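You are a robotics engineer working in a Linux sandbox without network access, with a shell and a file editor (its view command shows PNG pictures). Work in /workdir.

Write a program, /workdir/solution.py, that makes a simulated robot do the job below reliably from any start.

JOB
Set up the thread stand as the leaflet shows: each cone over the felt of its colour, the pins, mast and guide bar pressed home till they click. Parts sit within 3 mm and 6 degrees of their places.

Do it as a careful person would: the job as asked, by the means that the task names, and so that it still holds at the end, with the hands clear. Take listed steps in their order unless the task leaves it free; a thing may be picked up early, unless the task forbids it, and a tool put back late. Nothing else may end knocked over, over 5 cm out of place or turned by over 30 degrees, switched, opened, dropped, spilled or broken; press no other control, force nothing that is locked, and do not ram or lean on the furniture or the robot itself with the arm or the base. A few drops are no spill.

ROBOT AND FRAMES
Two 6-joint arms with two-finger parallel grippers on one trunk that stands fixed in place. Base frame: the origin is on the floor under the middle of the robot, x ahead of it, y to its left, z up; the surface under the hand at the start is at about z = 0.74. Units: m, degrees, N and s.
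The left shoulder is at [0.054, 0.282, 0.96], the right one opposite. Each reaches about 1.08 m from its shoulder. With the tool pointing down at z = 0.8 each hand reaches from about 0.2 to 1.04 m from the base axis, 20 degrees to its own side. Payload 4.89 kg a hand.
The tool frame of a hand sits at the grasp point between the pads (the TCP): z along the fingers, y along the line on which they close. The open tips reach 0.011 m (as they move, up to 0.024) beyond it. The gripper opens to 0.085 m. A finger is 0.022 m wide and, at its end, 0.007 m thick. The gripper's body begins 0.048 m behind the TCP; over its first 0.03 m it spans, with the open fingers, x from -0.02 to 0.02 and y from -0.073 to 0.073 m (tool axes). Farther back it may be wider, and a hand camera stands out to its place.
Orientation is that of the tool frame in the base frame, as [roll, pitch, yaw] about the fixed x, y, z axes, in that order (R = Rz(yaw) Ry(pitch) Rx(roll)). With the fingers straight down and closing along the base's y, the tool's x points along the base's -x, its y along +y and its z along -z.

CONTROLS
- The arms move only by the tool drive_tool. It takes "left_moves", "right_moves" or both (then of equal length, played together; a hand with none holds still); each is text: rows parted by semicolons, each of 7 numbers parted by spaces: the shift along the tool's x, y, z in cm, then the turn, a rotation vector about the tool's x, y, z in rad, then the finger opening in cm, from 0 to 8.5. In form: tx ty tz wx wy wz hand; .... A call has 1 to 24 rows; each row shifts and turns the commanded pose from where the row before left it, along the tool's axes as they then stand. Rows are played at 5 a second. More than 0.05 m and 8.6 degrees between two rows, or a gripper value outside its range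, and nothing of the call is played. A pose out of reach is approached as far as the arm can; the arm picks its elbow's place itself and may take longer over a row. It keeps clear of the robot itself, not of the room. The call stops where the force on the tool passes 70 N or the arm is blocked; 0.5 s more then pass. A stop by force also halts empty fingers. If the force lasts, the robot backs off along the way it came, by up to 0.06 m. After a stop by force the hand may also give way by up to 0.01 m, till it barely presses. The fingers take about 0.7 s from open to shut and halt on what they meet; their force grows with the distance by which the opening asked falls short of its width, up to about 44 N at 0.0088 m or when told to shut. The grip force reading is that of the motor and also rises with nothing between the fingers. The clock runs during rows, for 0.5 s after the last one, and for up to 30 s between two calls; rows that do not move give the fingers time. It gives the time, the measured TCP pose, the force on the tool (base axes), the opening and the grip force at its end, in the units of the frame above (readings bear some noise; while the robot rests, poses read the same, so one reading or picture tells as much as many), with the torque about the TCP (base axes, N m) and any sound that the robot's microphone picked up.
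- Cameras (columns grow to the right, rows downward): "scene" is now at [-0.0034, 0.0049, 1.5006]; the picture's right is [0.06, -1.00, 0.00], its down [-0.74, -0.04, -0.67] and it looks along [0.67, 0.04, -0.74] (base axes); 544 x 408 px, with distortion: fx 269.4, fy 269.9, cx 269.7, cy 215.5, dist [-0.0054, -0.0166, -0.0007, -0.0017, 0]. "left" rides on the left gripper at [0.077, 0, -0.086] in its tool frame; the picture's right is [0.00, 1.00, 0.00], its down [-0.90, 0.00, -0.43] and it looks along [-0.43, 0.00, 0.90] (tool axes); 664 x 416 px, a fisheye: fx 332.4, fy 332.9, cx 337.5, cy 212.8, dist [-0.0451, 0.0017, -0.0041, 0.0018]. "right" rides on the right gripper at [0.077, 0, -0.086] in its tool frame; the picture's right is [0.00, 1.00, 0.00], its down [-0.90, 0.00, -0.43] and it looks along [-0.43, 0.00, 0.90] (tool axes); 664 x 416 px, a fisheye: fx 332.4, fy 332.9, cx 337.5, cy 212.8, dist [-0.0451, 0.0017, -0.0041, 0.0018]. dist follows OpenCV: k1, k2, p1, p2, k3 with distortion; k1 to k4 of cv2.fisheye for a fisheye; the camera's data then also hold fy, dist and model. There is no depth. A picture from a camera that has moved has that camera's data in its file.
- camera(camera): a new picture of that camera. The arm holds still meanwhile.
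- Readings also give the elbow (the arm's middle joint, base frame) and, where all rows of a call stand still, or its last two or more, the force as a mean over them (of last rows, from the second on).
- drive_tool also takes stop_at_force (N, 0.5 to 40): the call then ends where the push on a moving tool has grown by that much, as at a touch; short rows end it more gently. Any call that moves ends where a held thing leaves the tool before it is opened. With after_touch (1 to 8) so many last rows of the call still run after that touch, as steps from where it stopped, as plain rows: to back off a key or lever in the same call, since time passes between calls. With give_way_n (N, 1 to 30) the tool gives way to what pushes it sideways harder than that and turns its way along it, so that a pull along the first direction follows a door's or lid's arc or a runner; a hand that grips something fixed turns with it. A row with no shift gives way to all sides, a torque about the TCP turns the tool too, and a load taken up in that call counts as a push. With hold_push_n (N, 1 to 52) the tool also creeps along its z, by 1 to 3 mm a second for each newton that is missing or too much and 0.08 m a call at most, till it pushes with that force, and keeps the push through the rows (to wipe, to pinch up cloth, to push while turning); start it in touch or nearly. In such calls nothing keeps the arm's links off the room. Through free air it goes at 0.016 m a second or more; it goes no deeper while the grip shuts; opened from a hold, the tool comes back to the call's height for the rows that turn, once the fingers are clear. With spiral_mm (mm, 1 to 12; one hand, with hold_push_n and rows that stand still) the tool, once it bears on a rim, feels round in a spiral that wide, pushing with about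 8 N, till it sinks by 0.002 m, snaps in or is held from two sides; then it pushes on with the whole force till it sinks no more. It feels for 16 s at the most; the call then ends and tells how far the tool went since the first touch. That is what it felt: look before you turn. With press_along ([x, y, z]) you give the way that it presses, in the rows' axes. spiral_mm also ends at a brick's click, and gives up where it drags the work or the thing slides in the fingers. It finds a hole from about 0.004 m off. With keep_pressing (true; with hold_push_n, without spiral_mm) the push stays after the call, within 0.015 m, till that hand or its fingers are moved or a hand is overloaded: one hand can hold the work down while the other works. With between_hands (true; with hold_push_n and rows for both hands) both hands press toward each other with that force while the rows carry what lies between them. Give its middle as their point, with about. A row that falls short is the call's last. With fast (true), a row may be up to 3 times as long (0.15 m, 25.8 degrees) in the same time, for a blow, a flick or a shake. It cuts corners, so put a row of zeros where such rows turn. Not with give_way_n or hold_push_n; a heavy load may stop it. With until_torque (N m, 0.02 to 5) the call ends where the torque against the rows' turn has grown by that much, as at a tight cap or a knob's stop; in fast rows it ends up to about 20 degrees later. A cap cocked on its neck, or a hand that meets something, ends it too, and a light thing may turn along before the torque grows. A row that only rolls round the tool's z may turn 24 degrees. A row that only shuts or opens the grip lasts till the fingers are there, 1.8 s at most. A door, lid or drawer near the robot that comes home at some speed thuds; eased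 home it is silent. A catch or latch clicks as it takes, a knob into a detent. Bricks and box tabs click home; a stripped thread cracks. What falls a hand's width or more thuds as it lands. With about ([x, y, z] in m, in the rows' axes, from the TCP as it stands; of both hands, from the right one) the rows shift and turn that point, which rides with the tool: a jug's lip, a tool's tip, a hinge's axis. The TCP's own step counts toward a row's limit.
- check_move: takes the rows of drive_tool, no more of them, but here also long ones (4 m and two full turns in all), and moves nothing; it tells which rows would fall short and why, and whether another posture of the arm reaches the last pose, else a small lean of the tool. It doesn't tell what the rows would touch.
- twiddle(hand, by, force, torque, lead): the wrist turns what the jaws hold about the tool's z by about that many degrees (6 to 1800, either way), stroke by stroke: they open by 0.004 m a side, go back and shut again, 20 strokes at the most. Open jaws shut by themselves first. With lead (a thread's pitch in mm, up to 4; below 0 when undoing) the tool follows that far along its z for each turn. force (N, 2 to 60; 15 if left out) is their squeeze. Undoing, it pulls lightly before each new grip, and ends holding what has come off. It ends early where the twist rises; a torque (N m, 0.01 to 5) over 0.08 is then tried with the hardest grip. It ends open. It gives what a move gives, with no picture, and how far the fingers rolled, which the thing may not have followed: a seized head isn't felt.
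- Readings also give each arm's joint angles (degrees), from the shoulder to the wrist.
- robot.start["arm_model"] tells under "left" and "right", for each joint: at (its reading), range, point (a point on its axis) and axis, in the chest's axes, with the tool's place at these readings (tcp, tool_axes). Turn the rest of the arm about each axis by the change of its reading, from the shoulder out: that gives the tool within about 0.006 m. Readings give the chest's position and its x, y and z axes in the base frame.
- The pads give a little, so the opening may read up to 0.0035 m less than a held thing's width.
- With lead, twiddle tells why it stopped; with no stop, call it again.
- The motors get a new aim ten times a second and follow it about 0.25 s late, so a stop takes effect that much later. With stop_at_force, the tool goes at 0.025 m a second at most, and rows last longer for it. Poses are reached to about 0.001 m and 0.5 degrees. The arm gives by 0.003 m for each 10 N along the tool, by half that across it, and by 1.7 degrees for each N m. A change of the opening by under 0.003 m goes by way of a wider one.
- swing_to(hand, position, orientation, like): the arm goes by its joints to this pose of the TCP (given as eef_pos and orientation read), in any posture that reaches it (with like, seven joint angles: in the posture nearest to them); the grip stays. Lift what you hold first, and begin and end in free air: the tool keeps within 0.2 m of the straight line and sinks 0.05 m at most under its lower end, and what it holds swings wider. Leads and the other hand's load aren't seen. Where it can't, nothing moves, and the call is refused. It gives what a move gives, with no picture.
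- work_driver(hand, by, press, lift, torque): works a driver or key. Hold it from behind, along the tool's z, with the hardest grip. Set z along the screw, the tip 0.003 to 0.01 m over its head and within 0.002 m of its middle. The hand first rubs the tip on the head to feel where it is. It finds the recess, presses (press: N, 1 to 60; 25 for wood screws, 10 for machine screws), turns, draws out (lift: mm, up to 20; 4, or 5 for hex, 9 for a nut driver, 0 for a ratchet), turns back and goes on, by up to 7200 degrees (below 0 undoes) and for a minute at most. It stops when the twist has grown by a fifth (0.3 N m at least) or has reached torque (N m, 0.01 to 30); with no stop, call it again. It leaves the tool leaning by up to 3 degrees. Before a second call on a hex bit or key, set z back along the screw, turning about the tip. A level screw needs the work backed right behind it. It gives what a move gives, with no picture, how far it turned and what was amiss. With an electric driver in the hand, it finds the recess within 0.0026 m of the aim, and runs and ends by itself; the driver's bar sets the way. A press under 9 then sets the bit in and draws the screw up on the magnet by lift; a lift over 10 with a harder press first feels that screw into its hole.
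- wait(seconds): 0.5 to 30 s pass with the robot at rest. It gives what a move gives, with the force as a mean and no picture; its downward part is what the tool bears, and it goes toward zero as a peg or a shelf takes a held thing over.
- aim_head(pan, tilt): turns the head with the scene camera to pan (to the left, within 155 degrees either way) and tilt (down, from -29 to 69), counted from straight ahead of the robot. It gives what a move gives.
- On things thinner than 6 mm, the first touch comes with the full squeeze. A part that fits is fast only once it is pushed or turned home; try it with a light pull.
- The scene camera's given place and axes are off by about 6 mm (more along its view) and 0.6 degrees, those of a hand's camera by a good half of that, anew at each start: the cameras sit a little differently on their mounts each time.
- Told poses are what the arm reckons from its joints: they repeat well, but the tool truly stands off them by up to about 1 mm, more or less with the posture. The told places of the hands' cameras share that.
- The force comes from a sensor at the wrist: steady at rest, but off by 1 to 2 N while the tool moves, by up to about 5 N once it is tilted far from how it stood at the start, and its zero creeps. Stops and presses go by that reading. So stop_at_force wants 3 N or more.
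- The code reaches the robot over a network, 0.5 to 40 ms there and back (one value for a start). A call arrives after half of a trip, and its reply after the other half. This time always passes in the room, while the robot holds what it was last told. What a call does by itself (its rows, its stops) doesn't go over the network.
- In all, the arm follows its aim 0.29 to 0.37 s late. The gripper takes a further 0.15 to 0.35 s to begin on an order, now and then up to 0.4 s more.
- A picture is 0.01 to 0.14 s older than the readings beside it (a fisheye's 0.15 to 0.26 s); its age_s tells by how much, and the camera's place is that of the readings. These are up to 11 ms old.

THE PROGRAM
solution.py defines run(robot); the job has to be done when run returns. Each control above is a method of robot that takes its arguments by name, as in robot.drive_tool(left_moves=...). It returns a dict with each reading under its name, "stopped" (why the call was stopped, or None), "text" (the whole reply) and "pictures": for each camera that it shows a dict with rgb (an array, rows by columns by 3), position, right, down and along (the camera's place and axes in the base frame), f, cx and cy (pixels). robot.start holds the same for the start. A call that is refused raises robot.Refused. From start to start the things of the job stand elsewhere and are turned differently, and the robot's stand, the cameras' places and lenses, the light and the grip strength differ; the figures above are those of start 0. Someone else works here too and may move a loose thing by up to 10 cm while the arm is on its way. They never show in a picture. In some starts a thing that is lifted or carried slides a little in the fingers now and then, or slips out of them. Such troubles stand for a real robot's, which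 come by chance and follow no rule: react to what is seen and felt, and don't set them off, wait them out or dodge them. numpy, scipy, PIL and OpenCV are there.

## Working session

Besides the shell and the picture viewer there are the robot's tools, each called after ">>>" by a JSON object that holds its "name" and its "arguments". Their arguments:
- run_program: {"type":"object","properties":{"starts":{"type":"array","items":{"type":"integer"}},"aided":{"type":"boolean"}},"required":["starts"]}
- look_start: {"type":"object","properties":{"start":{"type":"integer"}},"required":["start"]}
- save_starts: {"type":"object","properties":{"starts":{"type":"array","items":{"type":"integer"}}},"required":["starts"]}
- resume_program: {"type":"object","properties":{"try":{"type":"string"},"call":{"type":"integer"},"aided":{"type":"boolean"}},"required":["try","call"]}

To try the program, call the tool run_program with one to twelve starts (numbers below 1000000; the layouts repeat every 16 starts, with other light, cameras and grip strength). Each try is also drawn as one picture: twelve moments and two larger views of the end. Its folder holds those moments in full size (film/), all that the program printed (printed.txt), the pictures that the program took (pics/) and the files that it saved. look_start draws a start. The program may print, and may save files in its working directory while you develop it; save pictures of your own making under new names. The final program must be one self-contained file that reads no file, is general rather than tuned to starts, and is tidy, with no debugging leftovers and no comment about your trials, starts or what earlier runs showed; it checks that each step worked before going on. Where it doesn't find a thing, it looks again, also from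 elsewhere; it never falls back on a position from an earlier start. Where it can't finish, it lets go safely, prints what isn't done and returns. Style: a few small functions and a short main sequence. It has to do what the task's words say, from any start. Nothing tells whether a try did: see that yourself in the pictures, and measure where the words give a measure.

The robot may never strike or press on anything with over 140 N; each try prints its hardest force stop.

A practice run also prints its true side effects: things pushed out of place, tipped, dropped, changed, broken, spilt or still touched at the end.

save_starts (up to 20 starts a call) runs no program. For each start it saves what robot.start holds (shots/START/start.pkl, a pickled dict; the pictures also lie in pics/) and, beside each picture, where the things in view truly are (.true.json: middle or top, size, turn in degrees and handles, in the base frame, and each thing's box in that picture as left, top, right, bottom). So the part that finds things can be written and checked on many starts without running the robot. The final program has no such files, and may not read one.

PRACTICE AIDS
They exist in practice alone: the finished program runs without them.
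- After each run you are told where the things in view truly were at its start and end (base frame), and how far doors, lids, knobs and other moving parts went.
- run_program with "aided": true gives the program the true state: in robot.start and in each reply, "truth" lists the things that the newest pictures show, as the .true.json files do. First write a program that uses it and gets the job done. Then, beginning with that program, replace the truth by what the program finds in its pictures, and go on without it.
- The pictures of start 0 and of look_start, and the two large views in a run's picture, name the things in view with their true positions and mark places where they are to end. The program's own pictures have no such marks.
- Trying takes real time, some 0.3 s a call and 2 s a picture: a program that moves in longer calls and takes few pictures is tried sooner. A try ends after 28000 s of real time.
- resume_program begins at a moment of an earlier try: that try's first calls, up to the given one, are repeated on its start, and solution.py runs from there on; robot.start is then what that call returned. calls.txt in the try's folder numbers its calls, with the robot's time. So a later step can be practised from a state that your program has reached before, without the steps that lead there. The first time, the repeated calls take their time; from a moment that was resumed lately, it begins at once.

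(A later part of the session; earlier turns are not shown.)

```bash
cd /workdir && cat src/e_work.py
```

```text
# ---------------------------------------------------------------- choosing grasps

@dataclass
class Way:
    """How a kind of part is handled (metres)."""
    stroke: float    # from first meeting its socket or pin to home
    tips: float      # height of the fingertips on it when it stands
    width: float     # its width between the pads there
    waist: float     # where on its axis it is taken when it has fallen over
    girth: float     # its width there
    turns: int       # in how many turns about its axis it looks the same
    clicks: bool = False
    slides: float = 0    # the last stretch it goes by itself, where the pin would meet the palm


WAYS = {"pin": Way(0.012, 0.066, 0.008, 0.066, 0.008, 24, clicks=True),
        "holder": Way(0.0905, 0.007, 0.025, 0.0015, 0.048, 24, slides=0.017),
        "cone": Way(0.0875, 0.032, 0.045, 0.045, 0.044, 24),
        "cap": Way(0.0195, 0.0045, 0.017, 0.0015, 0.032, 24),
        "mast": Way(0.012, 0.105, 0.012, 0.105, 0.012, 2, clicks=True),
        "bar": Way(0.0115, 0.003, 0.018, 0.008, 0.017, 2, clicks=True)}
NO_WAY = 100


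def way_of(kind):
    return WAYS[family(kind)]


def spins(count):
    return np.arange(count) * 360 / count


@dataclass
class Grasp:
    """A way to take a part: the tool's pose in the part's frame, and what speaks against it."""
    arm: Arm
    hold: np.ndarray
    width: float
    opening: float
    cost: float = 0


def strain(arm, tool, rise, opening, cloud):
    """How awkward it is for a hand to be at a pose and to rise from it."""
    poses = [tool, raised(tool, rise)]
    spare = min(arm.posture(pose)[0] for pose in poses)
    if spare < 0:
        return NO_WAY
    gap = min(arm.clearance(pose, opening, cloud) for pose in poses)
    return (abs(arm.posture(tool)[1]) / 120 + 2 * ramp(spare, 0.015, 0)
            + 8 * ramp(gap, 0.025, 0) ** 2 + NO_WAY * (gap < 0.003))


def workable(world, part, holds, width, opening):
    """The grasps that either hand can make of these (hold, cost) pairs, the easiest first."""
    cloud = world.cloud(but=[part])
    grasps = [Grasp(arm, hold, width, opening,
                    cost + strain(arm, part.pose @ hold, 0.06, opening, cloud))
              for hold, cost in holds for arm in world.arms]
    return sorted((grasp for grasp in grasps if grasp.cost < NO_WAY), key=lambda grasp: grasp.cost)


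def standing_grasps(world, part, lean):
    """Grasps from above, leaning about the line on which the fingers close."""
    way, slant = way_of(part.kind), np.radians(lean)
    aside = min(0.012 * np.sin(slant), 0.006)
    height = way.tips + 0.005 * np.cos(slant) + (0.011 - aside) * np.sin(slant)
    hold = (frame((0, 0, height)) @ turn("y", -lean) @ FINGERS_DOWN
            @ frame((-aside, 0, 0.005 - fingertip(way.width))))
    holds = [(turn("z", spin) @ hold, lean / 5)
             for spin in spins(4 if part.kind == "mast" else way.turns)]
    grasps = workable(world, part, holds, way.width, way.width + 0.026)
    easiest = {grasp.arm: grasp for grasp in reversed(grasps)}
    return grasps if way.turns == 2 else list(easiest.values())


def hinges(part):
    """Headings of the level axes about which a part can be turned upright."""
    axis = part.pose[:3, 2]
    if abs(axis[2]) < 0.9:
        return [np.degrees(np.arctan2(axis[0], -axis[1]))]
    return yaw_of(part.pose) + spins(min(way_of(part.kind).turns, 6))


def lying_grasps(world, part, hinge):
    """Grasps of a part however it lies, leaning about a hinge, with the fingers over the table."""
    way, holds = way_of(part.kind), []
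    depth, opening, leans, spin = 0.005, way.girth + 0.026, range(-40, 61, 10), 90
    if part.kind == "bar":
        depth, opening, leans, spin = 0.001, way.girth + 0.013, (0,), 0
        if tilt_of(part.pose) < 15:
            depth, leans = 0.005, (-6, 0, 6)
    waist = apply(part.pose, (0, 0, way.waist))
    fingers = np.vstack([*box_corners(hand_boxes(way.girth)[3:]), *box_corners(hand_boxes(opening)[3:])])
    for lean in leans:
        for heading in (spin, spin + 180):
            tool = (frame(waist) @ turn("z", hinge) @ turn("x", lean) @ turn("z", heading)
                    @ FINGERS_DOWN @ frame((0, 0, depth - fingertip(way.girth))))
            rise = max(0.003 - world.headroom(apply(tool, fingers)), 0)
            cost = abs(lean - 40 * (part.kind in RODS)) / 30 + 5 * ramp(rise, 0.008, 0.014)
            if rise < 0.014:
                holds.append((inv(part.pose) @ raised(tool, rise), cost))
    return workable(world, part, holds, way.girth, opening)


def best_placing(world, arm, part, seat, grip):
    """The easiest turn of the part on its seat: (strain, the seat turned so)."""
    way, options = way_of(part.kind), []
    under = [other for other in world.parts if other.carrier is world.base
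             and np.linalg.norm((other.place - seat)[:2, 3]) < 0.01]
    cloud = world.cloud(but=[part] + under)
    for spin in spins(way.turns):
        goal = seat @ turn("z", spin)
        tool = world.base.pose @ goal @ inv(grip)
        along_row = abs(tool[:3, 1] @ world.base.pose[:3, 1])
        options.append((strain(arm, tool, way.stroke + 0.025, way.width + 0.026, cloud) + along_row,
                        goal))
    return min(options, key=lambda option: option[0])


def plan(world, part, seat):
    """The best grasp with which to take a part straight to its seat, or None."""
    if tilt_of(part.pose) < 15:
        batches = (standing_grasps(world, part, lean) for lean in (0, 8, 16, 24, 30, 36))
    elif part.kind in RODS:
        batches = [lying_grasps(world, part, hinges(part)[0])]
    else:
        return None
    best, least = None, NO_WAY
    for grasps in batches:
        for grasp in grasps:
            if grasp.cost < least:
                cost = grasp.cost + best_placing(world, grasp.arm, part, seat, inv(grasp.hold))[0]
                best, least = min((best, least), (grasp, cost), key=lambda option: option[1])
        if least < 3:
            break
    if best: log(f"plan {part.kind}: {best.arm.name} cost {least:.1f} lean {180 - tilt_of(best.hold):.0f} roll {best.arm.posture(part.pose @ best.hold)[1]:.0f}")  #D
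    return best


def best_spot(world, part, grasp, attitude):
    """The tool's pose that puts a part down on a free place, tilted as given, or None."""
    arm, cloud = grasp.arm, world.cloud(but=[part])
    others = cKDTree(cloud[:, :2])
    spots = np.array([(x, y * arm.side) for x in np.arange(0.46, 0.8, 0.04)
                      for y in np.arange(-0.1, 0.47, 0.04)])
    room = (np.minimum(others.query(spots)[0], 0.13)
            - 0.15 * np.linalg.norm(spots - (0.6, 0.2 * arm.side), axis=1))
    corners, middle = apply(attitude, CORNERS[part.kind]), apply(attitude, MIDDLES[part.kind])
    fingers = box_bottoms(attitude @ grasp.hold, hand_boxes(grasp.width)[3:])
    centred = shifted(attitude, (*-middle[:2], -min(corners[:, 2].min(), fingers.min())))
    options = []
    for spot in spots[np.argsort(-room)[:12:3]]:
        for yaw in spins(12):
            pose = frame((*spot, TABLE + 0.001)) @ turn("z", yaw) @ centred
            cost = strain(arm, pose @ grasp.hold, 0.06, min(grasp.width + 0.02, grasp.opening), cloud)
            if cost < NO_WAY:
                gap = others.query(apply(pose, CORNERS[part.kind])[:, :2])[0].min()
                options.append((cost + pose[0, 2] + 8 * ramp(gap, 0.06, 0) ** 2, pose @ grasp.hold))
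    return min(options, key=lambda option: option[0], default=(NO_WAY, None))[1]


def plan_turnover(world, part):
    """How to put a part down as nearly upright as can be: (grasp, the tool's pose then)."""
    tilt = tilt_of(part.pose)
    grasps = [(hinge, grasp) for hinge in hinges(part) for grasp in lying_grasps(world, part, hinge)]
    for rest in (90,) if part.kind in RODS else TILTS[family(part.kind)]:
        options = [(grasp.cost + short / 5, grasp,
                    turn("x", min(rest + short - tilt, 0)) @ turn("z", -hinge) @ part.pose)
                   for short in ((38,) if part.kind == "bar" else (0, 10, 20, 30))
                   for hinge, grasp in grasps]
        options = [option for option in options if (option[2] @ option[1].hold)[2, 2] < -0.5]
        for cost, grasp, attitude in sorted(options, key=lambda option: option[0])[:20]:
            tool = best_spot(world, part, grasp, attitude)
            if tool is not None:
                log(f"turnover {part.kind}: {grasp.arm.name} cost {cost:.1f} tilt {tilt:.0f}->{tilt_of(tool @ inv(grasp.hold)):.0f} leans {180 - tilt_of(part.pose @ grasp.hold):.0f} {180 - tilt_of(tool):.0f} rolls {grasp.arm.posture(part.pose @ grasp.hold)[1]:.0f} {grasp.arm.posture(tool)[1]:.0f}", tool[:3, 3])  #D
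                return grasp, tool
    part.lose()
    raise Trouble(f"no hand can get at the {part.kind}")


# ---------------------------------------------------------------- taking and putting down

def measure_part(world, view, part):
    """Update the place of a part from a close picture; False if it isn't there."""
    layers, pose = LOOKS[part.kind], part.pose
    if not part.carrier:
        pose = match([view], layers, pose, MIDDLES[part.kind], 0.022)[1]
    spin = 4 if part.kind == "bar" else 0.05
    pose, share = refine([view], layers, pose, (3, 3, 0.3, 0.05, 0.05, spin),
                         (5, 3, 3) if part.carrier else (10, 6, 3, 3))
    log_thing("measured", part, share, pose)  #D
    if share > 0.6:
        part.place = inv(part.carrier.pose) @ pose if part.carrier else pose
    return share > 0.6


def approach(world, part, grasp, rise):
    """Bring the open hand over a part and look at it; True if it is where it was expected."""
    arm, expected, carrier = grasp.arm, part.pose, part.carrier
    arm.opening = grasp.opening
    world.go(arm, raised(expected @ grasp.hold, rise))
    if tilt_of(expected) > 15 or measure_part(world, arm.look(), part):
        return apart(part.pose, expected) < 0.012
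    if carrier:
        locate(world, carrier)
    if apart(part.pose, expected) < 0.002:
        part.lose()
    return False


def take(world, part, grasp):
    """Take a part and lift it clear; False if it has moved in the meantime."""
    arm = grasp.arm
    top = apply(part.pose, CORNERS[part.kind])[:, 2].max()
    rise = top + 0.025 - box_bottoms(part.pose @ grasp.hold, hand_boxes(grasp.opening)).min()
    if not approach(world, part, grasp, rise):
        return False
    tool = part.pose @ grasp.hold
    arm.move([raised(tool, rise - 0.02)], 0.015)
    deeper = 0.0025 if part.kind in RODS and tilt_of(part.pose) > 15 else 0
    if arm.drive([raised(tool, -deeper)], 0.008, stop_at_force=6):
        log("   touched", ((arm.pose - tool)[:3, 3] * 1000).round(1), arm.force, f"lean {180 - tilt_of(tool):.0f}")  #D
        arm.move([raised(arm.pose, 0.001)])
    blocked = apart(arm.pose, tool) > 0.006
    if not blocked:
        arm.set_fingers(0)
    arm.grip = inv(arm.pose) @ part.pose
    log_grip("shut", arm, part)  #D
    part.lose()
    if blocked or abs(arm.gap - grasp.width) > 0.007:
        arm.set_fingers(grasp.opening)
        arm.drive([raised(arm.pose, rise)])
        raise Trouble(f"the fingers did not get the {part.kind}")
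    arm.part = part
    arm.move([raised(arm.pose, 0.016)], 0.006)
    arm.move([raised(arm.pose, 0.02)], 0.02)
    return True


def put_down(world, arm, tool):
    """Lower the held part to the table, let it go and draw the hand back.

    A bar is set down on one edge; the upper finger, kept close, rolls it over on its way back.
    """
    world.go(arm, raised(tool, 0.03))
    arm.drive([raised(tool, -0.004)], 0.006, stop_at_force=4)
    arm.opening = min(arm.gap + (0.005 if arm.forget().kind == "bar" else 0.02), 0.085)
    arm.drive([raised(arm.pose, 0.002)], still=4)
    back = shifted(arm.pose, -0.06 * arm.pose[:3, 2] * (1 - UP))
    arm.move([back, raised(back, 0.08)], 0.01)


def let_go(world, arm):
    """Put the held part down on a free place."""
    grasp = Grasp(arm, inv(arm.grip), arm.gap, 0.085)
    for tilt in (90, 55, 25, 0) if arm.part.kind in RODS else (0, tilt_of(arm.pose @ arm.grip)):
        tool = best_spot(world, arm.part, grasp, turn("x", tilt))
        if tool is not None:
            return put_down(world, arm, tool)
    raise Trouble(f"there is no room for the {arm.part.kind}")


def fetch(world, kind, seat):
    """Do the next thing toward having a part of that kind in a hand; gives that hand, or None."""
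    part = min((part for part in world.parts if part.kind == kind and not part.home),
               key=lambda part: part.known)
    if not part.known:
        find(world, part.carrier or part)
    if not way_of(kind).clicks and tilt_of(part.pose) < 6:
        if apart(part.pose, world.base.pose @ seat) < 0.004:
            part.place, part.carrier, part.home = seat, world.base, True
            return None
    grasp = plan(world, part, seat)
    if grasp:
        return grasp.arm if take(world, part, grasp) else None
    grasp, tool = plan_turnover(world, part)
    if take(world, part, grasp):
        put_down(world, grasp.arm, tool)
    return None


# ---------------------------------------------------------------- fitting

POKES = [(radius * np.cos(angle), radius * np.sin(angle))
         for radius, count in ((0, 1), (0.0014, 6), (0, 1), (0.0028, 12))
         for angle in np.radians(spins(count))]


def measure_grip(arm, view):
    """Update how the held part sits in the fingers; False if it can't be made out."""
    layers, held = LOOKS[arm.part.kind], arm.pose @ arm.grip
    pivot = arm.pose @ frame((0, 0, 0.012))
    pose, share = refine([view], layers, held, (1.5, 0.7, 0.5, 0.1, 0.4, 0.3), (6, 3, 3), pivot)
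    log_grip(f"in hand {share:.2f}", arm, arm.part, pose)  #D
    if share < 0.78 or apart(pose, held) > 0.003:
        slid = [raised(pivot @ turn("y", swing) @ inv(pivot) @ held, -slide)
                for swing in (0, -8, 8) for slide in np.arange(0, 0.025, 0.004)]
        fits = [refine([view], layers, start, (1.2, 0.7, 2, 0.3, 3, 0.3), (6, 3, 3), pivot)
                for start in slid]
        pose, share = max([(pose, share + 0.02)] + fits, key=lambda fit: fit[1])
        log_grip(f"  again {share:.2f}", arm, arm.part, pose)  #D
    if share > 0.45:
        arm.grip = inv(arm.pose) @ pose
    view.hide(placed(pose, layers))
    return share > 0.45


def align(world, arm, seat):
    """Bring the held part over its seat, by a picture of both; gives the seat's pose, or None."""
    part = arm.part
    if not world.base.known:
        find(world, world.base)
    cost, spun = best_placing(world, arm, part, seat, arm.grip)
    if cost >= NO_WAY:
        return let_go(world, arm)
    world.go(arm, raised(world.base.pose @ spun @ inv(arm.grip), way_of(part.kind).stroke + 0.022))
    view = arm.look()
    if not measure_grip(arm, view) and part.kind not in RODS:
        return let_go(world, arm)
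    base = measure_carrier(world, view, world.base)
    if base is None:
        return locate(world, world.base)
    off = np.linalg.norm((arm.pose @ arm.grip - base @ spun)[:2, 3])
    return base @ spun if off < 0.008 else None


def lower(arm, goal, least):
    """Lower the held part till it meets something; gives how far it then is above the goal."""
    left = (arm.pose @ arm.grip - goal)[2, 3]
    arm.drive([raised(arm.aim, least - left)], 0.005, stop_at_force=4)
    log_grip("lowered", arm, arm.part, goal=goal)  #D
    return (arm.pose @ arm.grip - goal)[2, 3]


def insert(arm, goal):
    """Lower the part onto its seat, feeling for the hole if need be, and press it till it clicks."""
    kind = arm.part.kind
    way = way_of(kind)
    rim, arm.heard = way.stroke, ""
    for poke in POKES:
        over_it = shifted(goal @ inv(arm.grip), (*poke, rim + 0.006))
        arm.move([raised(arm.aim, max((over_it - arm.aim)[2, 3], 0)), over_it], 0.015)
        left = lower(arm, goal, way.slides or -0.008)
        if left < rim - (0.003 if way.clicks else 0.008) or "snap" in arm.heard:
            break
        rim = max(rim, left)
    else:
        raise Trouble(f"the {kind} does not go in")
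    if way.clicks and left > -0.006:
        for force in (25, 35, 35):
            if "snap" not in arm.heard:
                arm.drive([], still=8, hold_push_n=force, press_along=list(-arm.pose[2, :3]))
                log_grip("pressed", arm, arm.part, goal=goal)  #D
    if way.clicks and "snap" not in arm.heard:
        arm.drive([raised(arm.pose, way.stroke + 0.01)], 0.008)
        raise Trouble(f"the {kind} did not click")


def release(world, arm, seat):
    """Let go of a fitted part, rise clear of it and see that it sits on its seat."""
    way = way_of(arm.part.kind)
    part = arm.forget()
    arm.set_fingers(way.width + 0.026)
    part.place, part.carrier = seat, world.base
    top = apply(part.pose, CORNERS[part.kind])[:, 2].max()
    top = max(top, part.pose[2, 3] + way.stroke)
    arm.move([raised(arm.pose, top + 0.025 + arm.overhang(arm.pose) - arm.pose[2, 3])], 0.02)
    view = arm.look()
    measure_carrier(world, view, world.base)
    pose, share = refine([view], LOOKS[part.kind], part.pose, (2, 2, 1, 0.05, 0.05, 2), (5, 3, 3))
    log_thing("seated", part, share, pose)  #D
    part.home = way.clicks or share > 0.5 and abs((pose - part.pose)[2, 3]) < 0.003
    if not part.home:
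        part.lose()


def fit(world, kind, seat):
    """Go on with one step of the leaflet from wherever it stands; True once it is done."""
    arm = world.busy_arm() or fetch(world, kind, seat)
    goal = align(world, arm, seat) if arm else None
    if goal is not None:
        insert(arm, goal)
        release(world, arm, seat)
    return any(part.home and part.place is seat for part in world.parts)


# ---------------------------------------------------------------- the job

def finish(world):
    """Put down what is still held and take the hands away."""
    if world.busy_arm():
        let_go(world, world.busy_arm())
    world.park()
    return True


def persist(tries, action, *details):
    """Repeat an action till it tells that it is done; False if it never does."""
    for _ in range(tries):
        try:
            if action(*details):
                return True
        except Trouble as trouble:
            print(trouble)
            log("TROUBLE", trouble)  #D
    return False


def run(robot):
    robot = Logged(robot)  #D
    world, to_do = World(robot), list(SEATS)
    if persist(3, prepare, world):
        if DBG.get("experiment"): return DBG["experiment"](world)  #D
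        while to_do and persist(14, fit, world, *to_do[0]):
            to_do.pop(0)
    persist(3, finish, world)
    log_all(world.overview())  #D
    print("not done: " + ", ".join(kind for kind, _ in to_do) if to_do else "the stand is set up")
```

```bash
cd /workdir && cat src/z_debug.py src/z_exp.py; cat dev/lg.py dev/build.py dev/ed.py; cat dev/load.py dev/cases.py dev/t2.py
```

```text
# ---- development logging (stripped from the final program)
import pickle, time
NAMES={'thread stand base':'base','black cone holder':'holder','blue spool cap':'cap','spool pin':'pin','flat mast':'mast','orange guide bar':'bar','wooden pin block':'block',**{c+' thread cone':c+' cone' for c in FELTS}}
DBG=dict(truth=[],clock=0,calls=0,views=[])
np.set_printoptions(precision=4,suppress=True,linewidth=200)
class Logged:
    def __init__(s,r): s.r=r; s.start=r.start; s.Refused=r.Refused
    def __getattr__(s,n):
        def f(**k):
            rep=getattr(s.r,n)(**k); DBG['calls']+=1; DBG['clock']=rep.get('clock',DBG['clock'])
            if n=='camera': DBG['truth']=rep.get('truth') or []
            return rep
        return f
    def save(s): pickle.dump(DBG['views'],open('views.pkl','wb'))
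def log(*a):
    if DBG.get('offline'): return print(*a)
    with open('log.txt','a') as f: print(f"[{DBG['calls']} {DBG['clock']:.0f}s]",*a,file=f)
def nearest_truth(kind,pose):
    c=apply(pose,MIDDLES[kind])
    T=[o for o in DBG['truth'] if NAMES.get(o['name'])==kind]
    if not T: return None,None
    o=min(T,key=lambda o:np.linalg.norm(c-o['centre'])); return o,(c-o['centre'])*1000
def log_thing(tag,thing,score,pose=None):
    pose=pose if pose is not None else (thing.pose if thing.known else None)
    if pose is None: return log(tag,thing.kind,f'{score:.2f} unknown')
    o,e=nearest_truth(thing.kind,pose)
    s=f" err {e.round(1)} yaw {(yaw_of(pose)-o['yaw']+90)%180-90:.1f} tilt {o['tilt']}" if o else ''
    log(tag,thing.kind,f'{score:.2f}',pose[:3,3].round(4),f'{yaw_of(pose):.1f}'+s)
def log_grip(tag,arm,part,pose=None,goal=None):
    now=arm.pose@arm.grip; s=f'gap {arm.gap} F {arm.force}'
    if pose is not None:
        d=inv(arm.pose)@pose@inv(arm.grip); s+=f' shift {(arm.pose[:3,:3].T@(pose-now)[:3,3]*1000).round(1)} rot {np.degrees(rotvec_of(d)).round(1)}'
        o,e=nearest_truth(part.kind,pose)
        if o: s+=f" err(tool) {(arm.pose[:3,:3].T@e).round(1)} prior err {(arm.pose[:3,:3].T@nearest_truth(part.kind,now)[1]).round(1)} tilt {o['tilt']} vs {tilt_of(pose):.1f}"
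    if goal is not None: s+=f' off {((now-goal)[:3,3]*1000).round(1)}'
    log(tag,part.kind,s,arm.heard)
def log_drive(arm,reply,options):
    if reply.get('heard') or (reply['stopped'] and not options) or 'spiral_mm' in options:
        log('  drive',arm.name,arm.pose[:3,3].round(3),'gap',arm.gap,'heard',reply.get('heard'),'|',(reply['stopped'] or '')[:150],reply.get(f'the {arm.name} tool went since the first touch',''))
def log_view(arm,reply,view):
    DBG['views'].append(dict(n=DBG['calls'],cam=arm.name if arm else 'scene',truth=DBG['truth'],lens={k:v for k,v in view.lens.items() if k!='rgb'},cam_pose=view.pose,
        pose=arm and arm.pose,gap=arm and arm.gap,kind=arm and arm.part and arm.part.kind,fallen=DBG.get('fallen'),grip=arm and arm.grip))
    pickle.dump(DBG['views'],open('views.pkl','wb'))
def log_all(view):
    log('truth',[(NAMES.get(o['name'],o['name']),o['centre'],o['tilt']) for o in DBG['truth']])
def log_guess(c,pose,middle,share,merit):
    log("   guess", round(c, 2), f"tilt {tilt_of(pose):.0f}", apply(pose, middle).round(4), pose[:3, 2].round(2), f"share {share:.2f} merit {merit:.2f}")
def log_study(world,part,point,poses,under):
    if DBG.get('offline'): return
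    DBG.setdefault('studies',[]).append(dict(n=DBG['calls'],kind=part.kind,point=point,index=world.parts.index(part),state=snapshot(world)))
    pickle.dump(DBG['studies'],open('studies.pkl','wb'))
def snapshot(world):
    return [(t.place,t.carrier.kind if t.carrier else None,t.home) for t in [world.leaflet,world.base,world.block]+world.parts]
def steps(): return SEATS
EXPERIMENT=dict(drops=4,kinds=None)
_ga=Logged.__getattr__
def _getattr(s,n):
    f=_ga(s,n)
    def g(**k):
        w=DBG.get('world'); arm=w and w.busy_arm()
        if n=='drive_tool' and DBG.get('due') and arm and len(k)==1 and list(k.values())[0].count(';')>=6:
            key=list(k)[0]; rows=k[key].split(';'); DBG['due']=False
            i=int(DBG['rng'].integers(1,len(rows))); rows=(rows+['0 0 0 0 0 0 0']*3)[:i+3][:24]
            rows=rows[:i]+[r.rsplit(' ',1)[0]+f' {arm.gap*100+1.5:.2f}' for r in rows[i:]]
            f(**{key:';'.join(rows)}); rep=dict(f(**{key:'0 0 0 0 0 0 0'})); rep['stopped']='test drop'
            log('DROP',arm.part.kind,'row',i,'of',k[key].count(';')+1); return rep
        return f(**k)
    return g
Logged.__getattr__=_getattr
def drop_test(world):
    rng=DBG['rng']; DBG['world']=world
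    w=np.array([1.]*12+[2.5,2.5])
    if EXPERIMENT['kinds']: w=np.array([float(family(k) in EXPERIMENT['kinds']) for k,_ in SEATS])
    due=set(rng.choice(14,EXPERIMENT['drops'],replace=False,p=w/w.sum())); bad=[]
    for i,(kind,seat) in enumerate(SEATS):
        if any(np.linalg.norm((seat-b)[:2,3])<0.01 for b in bad): continue
        DBG['due']=i in due; t=DBG['clock']; ok=False; lost=0
        if i in due: log('=====',kind,i)
        for n in range(10):
            try: ok=fit(world,kind,seat)
            except Trouble as trouble:
                log('TROUBLE',trouble); lost+='nowhere' in str(trouble)
            if ok or lost or DBG['clock']-t>450: break
        if i in due or n or not ok:
            log('RESULT',kind,i,'dropped' if i in due else 'plain',ok,n+1,f"{DBG['clock']-t:.0f}s"); print(kind,'ok' if ok else 'FAILED')
        if not ok:
            bad.append(seat); persist(2,finish,world)
            for p in world.parts:
                if p.kind==kind and not p.known: p.home=True
    persist(2,finish,world); log_all(world.overview())
_run=run
def run(robot):
    if EXPERIMENT['drops']:
        DBG['rng']=np.random.default_rng(int(robot.start['pictures']['scene']['rgb'].sum())+EXPERIMENT.get('seed',0)); DBG['experiment']=drop_test
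    _run(robot)
import sys,re,glob
# lg.py run starts kinds [maxlines] : compact log of the dropped steps
run,starts,kinds=sys.argv[1:4]; mx=int(sys.argv[4]) if len(sys.argv)>4 else 25
for s in starts.split(','):
    on=False
    for l in open(f'/workdir/runs/{run}_start{s}/log.txt'):
        if '=====' in l: on=bool(re.search(kinds,l)); n=0; began=False; on and print('##',s,l.strip())
        if 'DROP' in l: began=True
        if on and began and not re.search('guess|travel|spotted|carrier|measured',l):
            n+=1
            l=re.sub(r' \d+s\]',']',l.strip()); l=re.sub(r'(snap|thud){2,}','',l); l=re.sub(r' +',' ',l); l=re.sub(r'(\.\d\d\d)\d',r'\1',l)
            l=re.sub(r' F \[[^]]*\]','',l) if not re.search('lowered|pressed',l) else l
            l=re.sub(r'\] -?[\d.]+ err','] err',l); l=re.sub(r' yaw \S+ tilt',' T',l); l=re.sub(r'prior err \[[^]]*\] ','',l)
            if n<=mx or 'RESULT' in l: print(l[:150])
        if 'RESULT' in l: on=False
import glob,sys,re
final=len(sys.argv)>1 and sys.argv[1]=='final'
s=''.join(open(f).read() for f in sorted(glob.glob('/workdir/src/[a-y]_*.py' if final else '/workdir/src/[a-z]_*.py')))
if final: s=''.join(l for l in s.splitlines(True) if not l.rstrip().endswith('#D'))
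open('/workdir/solution.py','w').write(s); compile(s,'solution.py','exec'); print(len(s.splitlines()),'lines')
def sub(p,a,b):
    s=open(p).read(); assert s.count(a)==1,(p,a,s.count(a)); open(p,'w').write(s.replace(a,b))
def between(p,a,b,new):
    s=open(p).read(); i=s.index(a); j=s.index(b,i) if b else len(s); open(p,'w').write(s[:i]+new+s[j:])
A,B,C,D,E=['/workdir/src/'+n for n in('a_models.py','b_vision.py','c_arm.py','d_world.py','e_work.py')]
import sys,glob,pickle,json,time,re
sys.path.insert(0,'/workdir/dev')
exec(''.join(open(f).read() for f in sorted(glob.glob('/workdir/src/[a-z]_*.py'))))
DBG['offline']=True
from geo import load
np.set_printoptions(precision=4,suppress=True,linewidth=160)
NAMES={'thread stand base':'base','black cone holder':'holder','blue spool cap':'cap','spool pin':'pin','flat mast':'mast','orange guide bar':'bar','wooden pin block':'block',**{c+' thread cone':c+' cone' for c in FELTS}}
def tpose(o): return frame([*o['centre'][:2],o['foot_top_z'][0]])@turn('z',o['yaw'])
def overlay(view,layers,im=None,k=3,edges=True):
    if im is None: im=cv2.resize(view.lens['rgb'][:,:,::-1],None,fx=k,fy=k,interpolation=cv2.INTER_CUBIC)
    n,P,px,nr=contour(view,layers)
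    for p in px: cv2.circle(im,tuple(np.int32((p+.5)*k*16-8)),14,(255,0,255),-1,cv2.LINE_AA,4)
    return im
from PIL import Image
def views(run):
    V=pickle.load(open(f'/workdir/runs/{run}/views.pkl','rb')); out={}
    files=sorted((f for f in glob.glob(f'/workdir/runs/{run}/pics/*.png') if not f.split('/')[-1].startswith('000_')),key=lambda f:int(f.split('/')[-1].split('_')[0]))
    for v,f in zip(V,files):
        assert v['cam'] in f.split('/')[-1]
        v['run']=run; v['file']=f; out[v['n']]=v
    return out
def getview(v):
    f=v['file']
    view=View(dict(v['lens'],rgb=np.array(Image.open(f).convert('RGB')))); view.pose=v['cam_pose']
    if v['cam']!='scene': hide_fingers(view,v['pose'],v['gap'])
    return view
def hide_fingers(view,pose,gap):
    boxes = hand_boxes(gap)
    fingers = [piece + middle for middle, half in boxes[[0, 3, 4, 5, 6, 7, 8]]
               for piece in brick(*half[:2] * 2000, -half[2] * 1000, half[2] * 1000)]
    view.hide(placed(pose, [(None, fingers)]))

def grid(ims,out,cols):
    h=max(i.shape[0] for i in ims); w=max(i.shape[1] for i in ims)
    ims=[np.pad(i,((0,h-i.shape[0]),(0,w-i.shape[1]),(0,0))) for i in ims]
    while len(ims)%cols: ims.append(np.zeros_like(ims[0]))
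    cv2.imwrite(out,np.vstack([np.hstack(ims[i:i+cols]) for i in range(0,len(ims),cols)]))
class FakeRobot:
    def __init__(s,start=0): s.start=pickle.load(open(f'/workdir/shots/{start}/start.pkl','rb'))

def true_world(st):
    w=World(FakeRobot(st)); T={}
    for f in glob.glob(f'/workdir/shots/{st}/pics/*.true.json'):
        J=json.load(open(f)); J=J if isinstance(J,list) else J.get('things') or J.get('truth')
        for o in J: T[(o['name'],tuple(o['centre']))]=o
    T=list(T.values()); w.leaflet.place=find_leaflet(View(w.robot.start['pictures']['scene']))
    pins=[o for o in T if NAMES.get(o['name'])=='mast']
    for o in T:
        k=NAMES.get(o['name'])
        if k in ('base','block'): getattr(w,k).place=tpose(o)
        elif k in LOOSE: next(p for p in w.parts if p.kind==k and p.place is None).place=tpose(o)
    if not w.block.known: w.block.place=frame((0.7,0.9,TABLE))
    elif pins and np.linalg.norm(w.parts[-1].pose[:2,3]-pins[0]['centre'][:2])>0.02: w.block.place=w.block.place@turn('z',180)
    if w.base.pose[0,1]<0: w.base.place=w.base.place@turn('z',180)
    for a in w.arms: a.pose=a.aim=a.rest
    return w
import re
def study_cases(runs):
    out=[]
    for run in runs:
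        V=views(run); ns=sorted(V)
        for l in open(f'/workdir/runs/{run}/log.txt'):
            m=re.match(r'\[(\d+) \d+s\] study (\S+) tilt (\d+) (.*?) (\d\.\d\d) \[',l)
            if not m: continue
            n=int(m[1]); kind=m[4]; pair=[V[k] for k in ns if k<=n][-2:]
            T=[o for v in pair for o in v['truth'] if NAMES.get(o['name'])==kind]
            mid=(pair[0]['pose'][:3,3]+pair[1]['pose'][:3,3])/2
            if kind in('pin','mast'): T=[o for o in T if o['tilt']>30]
            o=min(T,key=lambda o:np.linalg.norm((o['centre']-mid)[:2])) if T else None
            d=np.linalg.norm((o['centre']-mid)[:2]) if o else 9
            out.append(dict(run=run,n=n,kind=kind,pair=pair,o=o,d=d,mid=mid))
    return out
def crop(view,pt,size=(400,300),k=1.3,im=None):
    c=view.project(pt); im=view.lens['rgb'][:,:,::-1] if im is None else im
    return cv2.warpAffine(np.ascontiguousarray(im),np.float32([[k,0,size[0]/2-k*c[0]],[0,k,size[1]/2-k*c[1]]]),size,flags=cv2.INTER_CUBIC)
def restore(w,state):
    for t,(place,carrier,home) in zip([w.leaflet,w.base,w.block]+w.parts,state):
        t.place,t.carrier,t.home=place,(getattr(w,carrier) if carrier else None),home
def studies(runs,kinds):
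    out=[]
    for run in runs:
        try: S=pickle.load(open(f'/workdir/runs/{run}/studies.pkl','rb'))
        except FileNotFoundError: continue
        V=views(run); ns=sorted(V)
        for s in S:
            if family(s['kind']) not in kinds: continue
            s=dict(s,run=run,views=[V[k] for k in ns if k<=s['n']][-3:]); w=World(FakeRobot(0)); restore(w,s['state'])
            known=[apply(p.pose,MIDDLES[p.kind]) for p in w.parts if p.known and p.kind==s['kind']]
            T=[o for v in s['views'] for o in v['truth'] if NAMES.get(o['name'])==s['kind'] and all(np.linalg.norm(k-o['centre'])>0.012 for k in known)]
            o=min(T,key=lambda o:np.linalg.norm((o['centre']-s['point'])[:2])) if T else None
            s.update(o=o,d=np.linalg.norm((o['centre']-s['point'])[:2]) if o else 9,world=w); out.append(s)
    return out
def first_sights(S,dmax=0.09):
    seen=[]; out=[]
    for s in S:
        if s['o'] and s['d']<dmax and not any(r==s['run'] and np.linalg.norm(np.subtract(c,s['o']['centre']))<0.004 for r,c in seen):
            seen.append((s['run'],s['o']['centre'])); out.append(s)
    return out
RUN9=[f'009_start{s}' for s in range(16,28)]
exec(open('/workdir/dev/load.py').read()); exec(open('/workdir/dev/cases.py').read())
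S=first_sights(studies(RUN9,('pin','mast'))); ims=[]
def shiny(view,w):
    lay=[]
    for c in (w.base,w.block):
        size=CORNERS[c.kind].max(0)*1000
        L=LOOKS[c.kind]; lay+=placed(c.pose,L[:1]+[(None,brick(size[0]*2,size[1]*2,size[2],size[2]))]+L[1:])
    labels=view.paint(lay)[0]
    known=cv2.morphologyEx(labels,cv2.MORPH_GRADIENT,disc(3))>0
    known|=(labels==1)|(view.hidden>0)
    hue, saturation, value = cv2.split(cv2.cvtColor(view.rgb, cv2.COLOR_RGB2HSV))
    level = np.sqrt(view.rgb.mean(2))
    detail = np.abs(level - cv2.GaussianBlur(level, (0, 0), 1.2))
    like = (ramp(detail / (np.median(detail) + 0.002), 2.5, 7)*ramp(saturation,0.6,0.4)*~known).astype(np.float32)
    like = cv2.dilate(like, disc(4))
    faces = binary_fill_holes(like > 0.5) * cv2.morphologyEx(like, cv2.MORPH_CLOSE, disc(9))
    return cv2.erode(np.maximum(like, faces), disc(5))
for s in S:
    if s['o']['tilt']<30: continue
    print(s['run'],s['n'],s['kind'],s['o']['centre'],s['o']['tilt'],round(s['d'],3))
    if s['kind']=='pin' and s['o']['centre'][2]<0.75: continue
    if s['kind']=='mast' and s['o']['centre'][2]<0.751: continue
    for v in s['views']:
        view=getview(v); w=s['world']
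        for p in w.parts:
            if p.known: view.hide(p.layers())
        L=shiny(view,w); im=view.lens['rgb'][:,:,::-1].copy(); im[...,0]=np.uint8(L*255); im[...,1:]=im[...,1:]*(1-0.8*L[...,None])
        ims.append(crop(view,s['o']['centre'],(250,200),0.9,im))
grid(ims,'/workdir/o.png',6)
```

```bash
cd /workdir && grep -n "" runs/009_start16/log.txt | awk -F'[][ ]+' '{print}' | sed -n '1,400p' | grep -n -E "\[(13[0-9]|14[0-9]|15[0-9]|16[0-9]) " | cut -c1-220 | head -70
```

```text
127:127:[132 243s] in hand 0.00 pin gap 0.0076 F [ 0.  -0.7 -0.4] shift [0. 0. 0.] rot [-0. -0.  0.] err(tool) [ 2.5 -1.  37.8] prior err [ 2.5 -1.  37.8] tilt 9 vs 0.1 
128:128:[132 243s]   again 0.46 pin gap 0.0076 F [ 0.  -0.7 -0.4] shift [-17.1   0.   -2.6] rot [ -0.  -11.7  -0. ] err(tool) [-3.9 -0.9 36.4] prior err [ 2.5 -1.  37.8] tilt 9 vs 11.7 
129:129:[132 243s] carrier base 1.00 [0.6925 0.0575 0.7401] -88.5 err [-2.5 -0.5  0.3] yaw 0.5 tilt 0
130:130:[132 243s] travel left [ 0.683 -0.031  0.873] cost 0.03 top 0.874
131:131:[135 246s] in hand 0.46 pin gap 0.0076 F [ 0.2 -0.7  0.4] shift [ 1.  -0.2  0.1] rot [0.  0.1 0. ] err(tool) [-2.6 -0.8 37.2] prior err [-3.6 -0.6 37.1] tilt 20 vs 0.4 
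132:132:[135 246s]   again 0.48 pin gap 0.0076 F [ 0.2 -0.7  0.4] shift [ 1.  -0.2  0.1] rot [0.  0.1 0. ] err(tool) [-2.6 -0.8 37.2] prior err [-3.6 -0.6 37.1] tilt 20 vs 0.4 
133:133:[135 246s] carrier base 1.00 [0.6925 0.0575 0.7402] -88.5 err [-2.5 -0.6  0.4] yaw 0.5 tilt 0
134:134:[137 249s] lowered pin gap 0.0076 F [ 0.4 -0.5  0.3] off [ 0.5 -0.8 -8.8] 
135:135:[138 250s] TROUBLE the pin did not click
136:136:[138 250s] RESULT pin 2 plain False 10 85s
137:137:[138 250s] travel left [0.469 0.18  0.829] cost 0.46 top 0.913
138:138:[142 260s] travel left [0.36 0.42 1.05] cost 0.42 top 1.050
139:139:[143 264s] plan holder: left cost 2.0 lean 0 roll -0
140:140:[143 264s] travel left [0.596 0.424 0.819] cost 0.47 top 1.050
141:141:[146 269s] measured holder 0.88 [0.5978 0.4247 0.74  ] -0.0 err [-1.2 -1.3  0. ] yaw -78.0 tilt 0
142:142:[149 274s] shut holder gap 0.0251 F [ 0.1 -0.7  1. ] 
143:143:[151 276s] travel left [0.676 0.145 0.904] cost 0.44 top 0.904
144:144:[154 281s] in hand 0.92 holder gap 0.0251 F [-0.2  0.  -0.2] shift [-1.  -0.1  0.1] rot [-0. -0. -0.] err(tool) [ 0.9 -0.4  0.3] prior err [ 1.8 -0.3  0.2] tilt 0 vs 0.1 
145:145:[154 281s] carrier base 1.00 [0.6943 0.0571 0.7399] -88.5 err [-0.7 -0.9  0.2] yaw 0.5 tilt 0
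146:146:[156 286s] lowered holder gap 0.0251 F [ 0.5 -0.4  0.3] off [-0.5  0.1 16.3] 
147:147:[160 290s] carrier base 1.00 [0.6943 0.0572 0.7401] -88.6 err [-0.7 -0.8  0.3] yaw 0.4 tilt 0
148:148:[160 290s] seated holder 0.87 [0.6778 0.145  0.761 ] -88.6 err [-1.1 -1.  -0. ] yaw 22.4 tilt 1
149:149:[160 290s] plan holder: left cost 2.1 lean 0 roll -1
150:150:[160 290s] travel left [0.562 0.278 0.819] cost 0.25 top 0.896
151:151:[163 294s] measured holder 0.91 [0.5639 0.2769 0.74  ] 0.0 err [-1.1 -1.1 -0. ] yaw -37.0 tilt 0
152:152:[166 299s] shut holder gap 0.0273 F [ 0.  -0.4  0.6] 
153:153:[168 301s] travel left [0.68  0.057 0.904] cost 0.41 top 0.904
```

```bash
cd /workdir && sed -n '52,128p' runs/009_start16/log.txt | grep -v guess | sed -E 's/ +/ /g' | cut -c1-190
```

```text
[45 132s] in hand 0.79 pin gap 0.0076 F [-0.1 -0.1 0. ] shift [-0.9 0.4 -0. ] rot [-0. -0.1 -0. ] err(tool) [ 0.5 -0.9 -0. ] prior err [ 1.3 -1.3 0. ] tilt 0 vs 0.3 
[45 132s] carrier base 1.00 [0.6944 0.0572 0.74 ] -88.6 err [-0.6 -0.8 0.2] yaw 0.4 tilt 0
[47 134s] lowered pin gap 0.0076 F [ 0.5 0. -3.1] off [0.5 0. 6.5] 
[48 137s] drive left [0.679 0.145 0.834] gap 0.0076 heard snap | 
[48 137s] pressed pin gap 0.0076 F [-1.7 2. 23.1] off [ 2.5 0.1 -2.2] snap
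[52 141s] carrier base 1.00 [0.6944 0.057 0.7397] -88.6 err [-0.6 -1. -0.1] yaw 0.4 tilt 0
[52 141s] seated pin 0.95 [0.678 0.1448 0.7465] -88.5 err [-2. -1.3 0. ] yaw 15.5 tilt 0
[52 141s] plan pin: left cost 0.2 lean 0 roll -1
[52 141s] travel left [0.722 0.292 0.905] cost 0.17 top 0.905
[55 144s] measured pin 0.93 [0.7186 0.2937 0.752 ] -103.9 err [-0.3 -0.3 0.5] yaw 0.1 tilt 0
[58 149s] shut pin gap 0.0076 F [ 0. -0.1 0.3] snap
[60 151s] travel left [0.681 0.056 0.87 ] cost 0.43 top 0.910
[63 155s] in hand 0.81 pin gap 0.0076 F [ 0.4 0. -0.3] shift [ 0.1 -0.4 -0. ] rot [ 0. 0. -0.] err(tool) [ 0.3 -0.7 -0.4] prior err [ 0.2 -0.4 -0.4] tilt 0 vs 0.2 snap
[63 155s] carrier base 1.00 [0.6931 0.0572 0.74 ] -88.6 err [-1.9 -0.8 0.3] yaw 0.4 tilt 0
[65 158s] lowered pin gap 0.0076 F [ 0.6 -0.1 -2.8] off [0.3 0.4 6.1] 
[66 160s] drive left [0.681 0.057 0.835] gap 0.0076 heard snap | 
[66 160s] pressed pin gap 0.0076 F [-2.4 2.3 23.2] off [ 2. 0.3 -1.7] snap
[70 165s] carrier base 1.00 [0.6933 0.0571 0.7399] -88.5 err [-1.7 -0.9 0.1] yaw 0.5 tilt 0
[70 165s] seated pin 1.00 [0.68 0.0568 0.7465] -88.5 err [-1. -1.2 -0. ] yaw 15.5 tilt 0
[70 165s] plan pin: left cost 0.4 lean 0 roll 13
[70 165s] travel left [0.775 0.279 0.905] cost 0.26 top 0.905
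[73 168s] measured pin 0.90 [0.7716 0.2796 0.752 ] -103.9 err [-0.4 -1.4 0.5] yaw 0.1 tilt 0
[76 173s] shut pin gap 0.0081 F [ 0.2 -0.5 0.5] snap
[78 176s] travel left [ 0.682 -0.031 0.871] cost 0.50 top 0.911
[81 180s] in hand 0.75 pin gap 0.0081 F [ 0.5 -0.1 -0.2] shift [-0.1 0. -0. ] rot [-0. 0. 0.] err(tool) [ 1. -1.1 0.5] prior err [ 1.1 -1.1 0.5] tilt 0 vs 0.2 snap
[81 180s] again 0.79 pin gap 0.0081 F [ 0.5 -0.1 -0.2] shift [-1.5 0.1 2.9] rot [-0. -0.9 0. ] err(tool) [ 0.4 -1. 3.4] prior err [ 1.1 -1.1 0.5] tilt 0 vs 0.7 snap
[81 180s] carrier base 1.00 [0.6925 0.0574 0.7401] -88.5 err [-2.5 -0.6 0.4] yaw 0.5 tilt 0
[83 183s] lowered pin gap 0.0081 F [ 0.4 -0.2 0.9] off [-0.3 -0.2 8.2] 
[84 185s] pressed pin gap 0.0081 F [ 2. 0.9 20. ] off [ 2.6 -0.5 1.7] 
[85 188s] pressed pin gap 0.0076 F [ 3.2 0.6 29.8] off [ 4.7 -0.8 -17. ] 
[86 190s] pressed pin gap 0.0076 F [ 3.8 1.1 24.5] off [ 3.5 -0.7 -27.6] 
[87 191s] TROUBLE the pin did not click
[87 191s] travel left [ 0.681 -0.031 0.874] cost 1.57 top 0.939
[90 194s] in hand 0.00 pin gap 0.0076 F [ 0.3 -0.5 0. ] shift [0. 0. 0.] rot [-0. -0. -0.] err(tool) [ 2.7 -0.8 38. ] prior err [ 2.7 -0.8 38. ] tilt 8 vs 0.0 
[90 194s] again 0.40 pin gap 0.0076 F [ 0.3 -0.5 0. ] shift [-17.1 -0.1 -2.6] rot [ 0. -11.8 0. ] err(tool) [-3.7 -0.9 36.6] prior err [ 2.7 -0.8 38. ] tilt 8 vs 11.8 
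[90 194s] carrier base 1.00 [0.6925 0.0575 0.74 ] -88.5 err [-2.5 -0.5 0.2] yaw 0.5 tilt 0
[92 198s] lowered pin gap 0.0076 F [ 0.3 -0.3 -0.3] off [-0. 0.1 -7.3] 
[93 199s] TROUBLE the pin did not click
[93 199s] travel left [ 0.681 -0.031 0.874] cost 0.06 top 0.874
[96 201s] in hand 0.00 pin gap 0.0076 F [ 0.3 -0.4 -0.7] shift [0. 0. 0.] rot [-0. 0. 0.] err(tool) [ 2.1 -1. 38.2] prior err [ 2.1 -1. 38.2] tilt 8 vs 0.0 
[96 201s] again 0.42 pin gap 0.0076 F [ 0.3 -0.4 -0.7] shift [-16.6 0.1 -2.5] rot [ -0. -11.4 -0. ] err(tool) [-4.1 -0.9 36.9] prior err [ 2.1 -1. 38.2] tilt 8 vs 11.5 
[96 201s] carrier base 1.00 [0.6925 0.0574 0.74 ] -88.5 err [-2.5 -0.6 0.3] yaw 0.5 tilt 0
[98 205s] lowered pin gap 0.0076 F [ 0.4 -0.4 0.1] off [-0.3 -0.2 -7.1] 
[99 206s] TROUBLE the pin did not click
[99 206s] travel left [ 0.681 -0.031 0.874] cost 0.06 top 0.874
[102 208s] in hand 0.00 pin gap 0.0076 F [ 0.4 -0.6 -0.8] shift [0. 0. 0.] rot [-0. 0. 0.] err(tool) [ 2.4 -0.9 38.2] prior err [ 2.4 -0.9 38.2] tilt 8 vs 0.0 
[102 208s] again 0.45 pin gap 0.0076 F [ 0.4 -0.6 -0.8] shift [-17.1 0. -2.6] rot [ -0. -11.7 -0. ] err(tool) [-4. -0.9 36.8] prior err [ 2.4 -0.9 38.2] tilt 8 vs 11.7 
[102 208s] carrier base 1.00 [0.6925 0.0574 0.74 ] -88.5 err [-2.5 -0.6 0.2] yaw 0.5 tilt 0
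[104 212s] lowered pin gap 0.0076 F [-0.2 -0.1 0. ] off [-1.3 -0.2 -6.9] 
[105 213s] TROUBLE the pin did not click
[105 213s] travel left [ 0.681 -0.031 0.874] cost 0.06 top 0.874
[108 215s] in hand 0.00 pin gap 0.0076 F [ 0. -0.4 -0.4] shift [0. 0. 0.] rot [ 0. -0. 0.] err(tool) [ 2.6 0. 38. ] prior err [ 2.6 0. 38. ] tilt 8 vs 0.0 
[108 215s] again 0.39 pin gap 0.0076 F [ 0. -0.4 -0.4] shift [-16.8 -0.1 -2.5] rot [ 0. -11.5 0. ] err(tool) [-3.7 -0. 36.7] prior err [ 2.6 0. 38. ] tilt 8 vs 11.6 
[108 215s] carrier base 1.00 [0.6924 0.0574 0.7399] -88.5 err [-2.5 -0.6 0.1] yaw 0.5 tilt 0
[110 218s] lowered pin gap 0.0076 F [ 0.4 -0.4 0. ] off [-0.1 1.3 -8. ] 
[111 220s] TROUBLE the pin did not click
[111 220s] travel left [ 0.681 -0.031 0.874] cost 0.06 top 0.874
[114 222s] in hand 0.00 pin gap 0.0076 F [ 0. -0.4 -0.1] shift [0. 0. 0.] rot [ 0. -0. 0.] err(tool) [ 2.8 -0.5 37.7] prior err [ 2.8 -0.5 37.7] tilt 8 vs 0.0 
[114 222s] again 0.42 pin gap 0.0076 F [ 0. -0.4 -0.1] shift [-16.9 0.1 -2.6] rot [ -0. -11.6 -0. ] err(tool) [-3.5 -0.4 36.3] prior err [ 2.8 -0.5 37.7] tilt 8 vs 11.7 
[114 222s] carrier base 1.00 [0.6922 0.0576 0.7402] -88.5 err [-2.8 -0.4 0.5] yaw 0.5 tilt 0
[116 225s] lowered pin gap 0.0076 F [0. 0. 0.2] off [-0.4 0.2 -8.1] 
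[117 227s] TROUBLE the pin did not click
[117 227s] travel left [ 0.681 -0.031 0.874] cost 0.06 top 0.874
[120 229s] in hand 0.00 pin gap 0.0076 F [-0.3 -0.3 -0.6] shift [0. 0. 0.] rot [-0. -0. 0.] err(tool) [ 2.3 -0.5 37.8] prior err [ 2.3 -0.5 37.8] tilt 8 vs 0.1 
[120 229s] again 0.41 pin gap 0.0076 F [-0.3 -0.3 -0.6] shift [-16.8 -0.1 -2.5] rot [ 0. -11.5 0. ] err(tool) [-4. -0.6 36.5] prior err [ 2.3 -0.5 37.8] tilt 8 vs 11.4 
[120 229s] carrier base 1.00 [0.6923 0.0573 0.7397] -88.5 err [-2.6 -0.8 -0. ] yaw 0.5 tilt 0
[122 232s] lowered pin gap 0.0076 F [-0.2 -0.5 0. ] off [ 0.3 0.1 -8. ] 
[123 234s] TROUBLE the pin did not click
[123 234s] travel left [ 0.681 -0.031 0.874] cost 0.06 top 0.874
[126 236s] in hand 0.00 pin gap 0.0076 F [ 0. -0.5 -0.6] shift [0. 0. 0.] rot [-0. -0. 0.] err(tool) [ 2.6 -0.6 37.6] prior err [ 2.6 -0.6 37.6] tilt 9 vs 0.1 
[126 236s] again 0.41 pin gap 0.0076 F [ 0. -0.5 -0.6] shift [-17.1 0.1 -2.6] rot [ -0. -11.7 -0. ] err(tool) [-3.8 -0.6 36.2] prior err [ 2.6 -0.6 37.6] tilt 9 vs 11.7 
[126 236s] carrier base 1.00 [0.6926 0.0575 0.7401] -88.5 err [-2.4 -0.6 0.4] yaw 0.5 tilt 0
[128 239s] lowered pin gap 0.0076 F [ 0.3 -0.5 -0.1] off [ 0.3 -0. -7.7] 
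[129 240s] TROUBLE the pin did not click
[129 240s] travel left [ 0.682 -0.031 0.874] cost 0.06 top 0.874
[132 243s] in hand 0.00 pin gap 0.0076 F [ 0. -0.7 -0.4] shift [0. 0. 0.] rot [-0. -0. 0.] err(tool) [ 2.5 -1. 37.8] prior err [ 2.5 -1. 37.8] tilt 9 vs 0.1 
[132 243s] again 0.46 pin gap 0.0076 F [ 0. -0.7 -0.4] shift [-17.1 0. -2.6] rot [ -0. -11.7 -0. ] err(tool) [-3.9 -0.9 36.4] prior err [ 2.5 -1. 37.8] tilt 9 vs 11.7 
```

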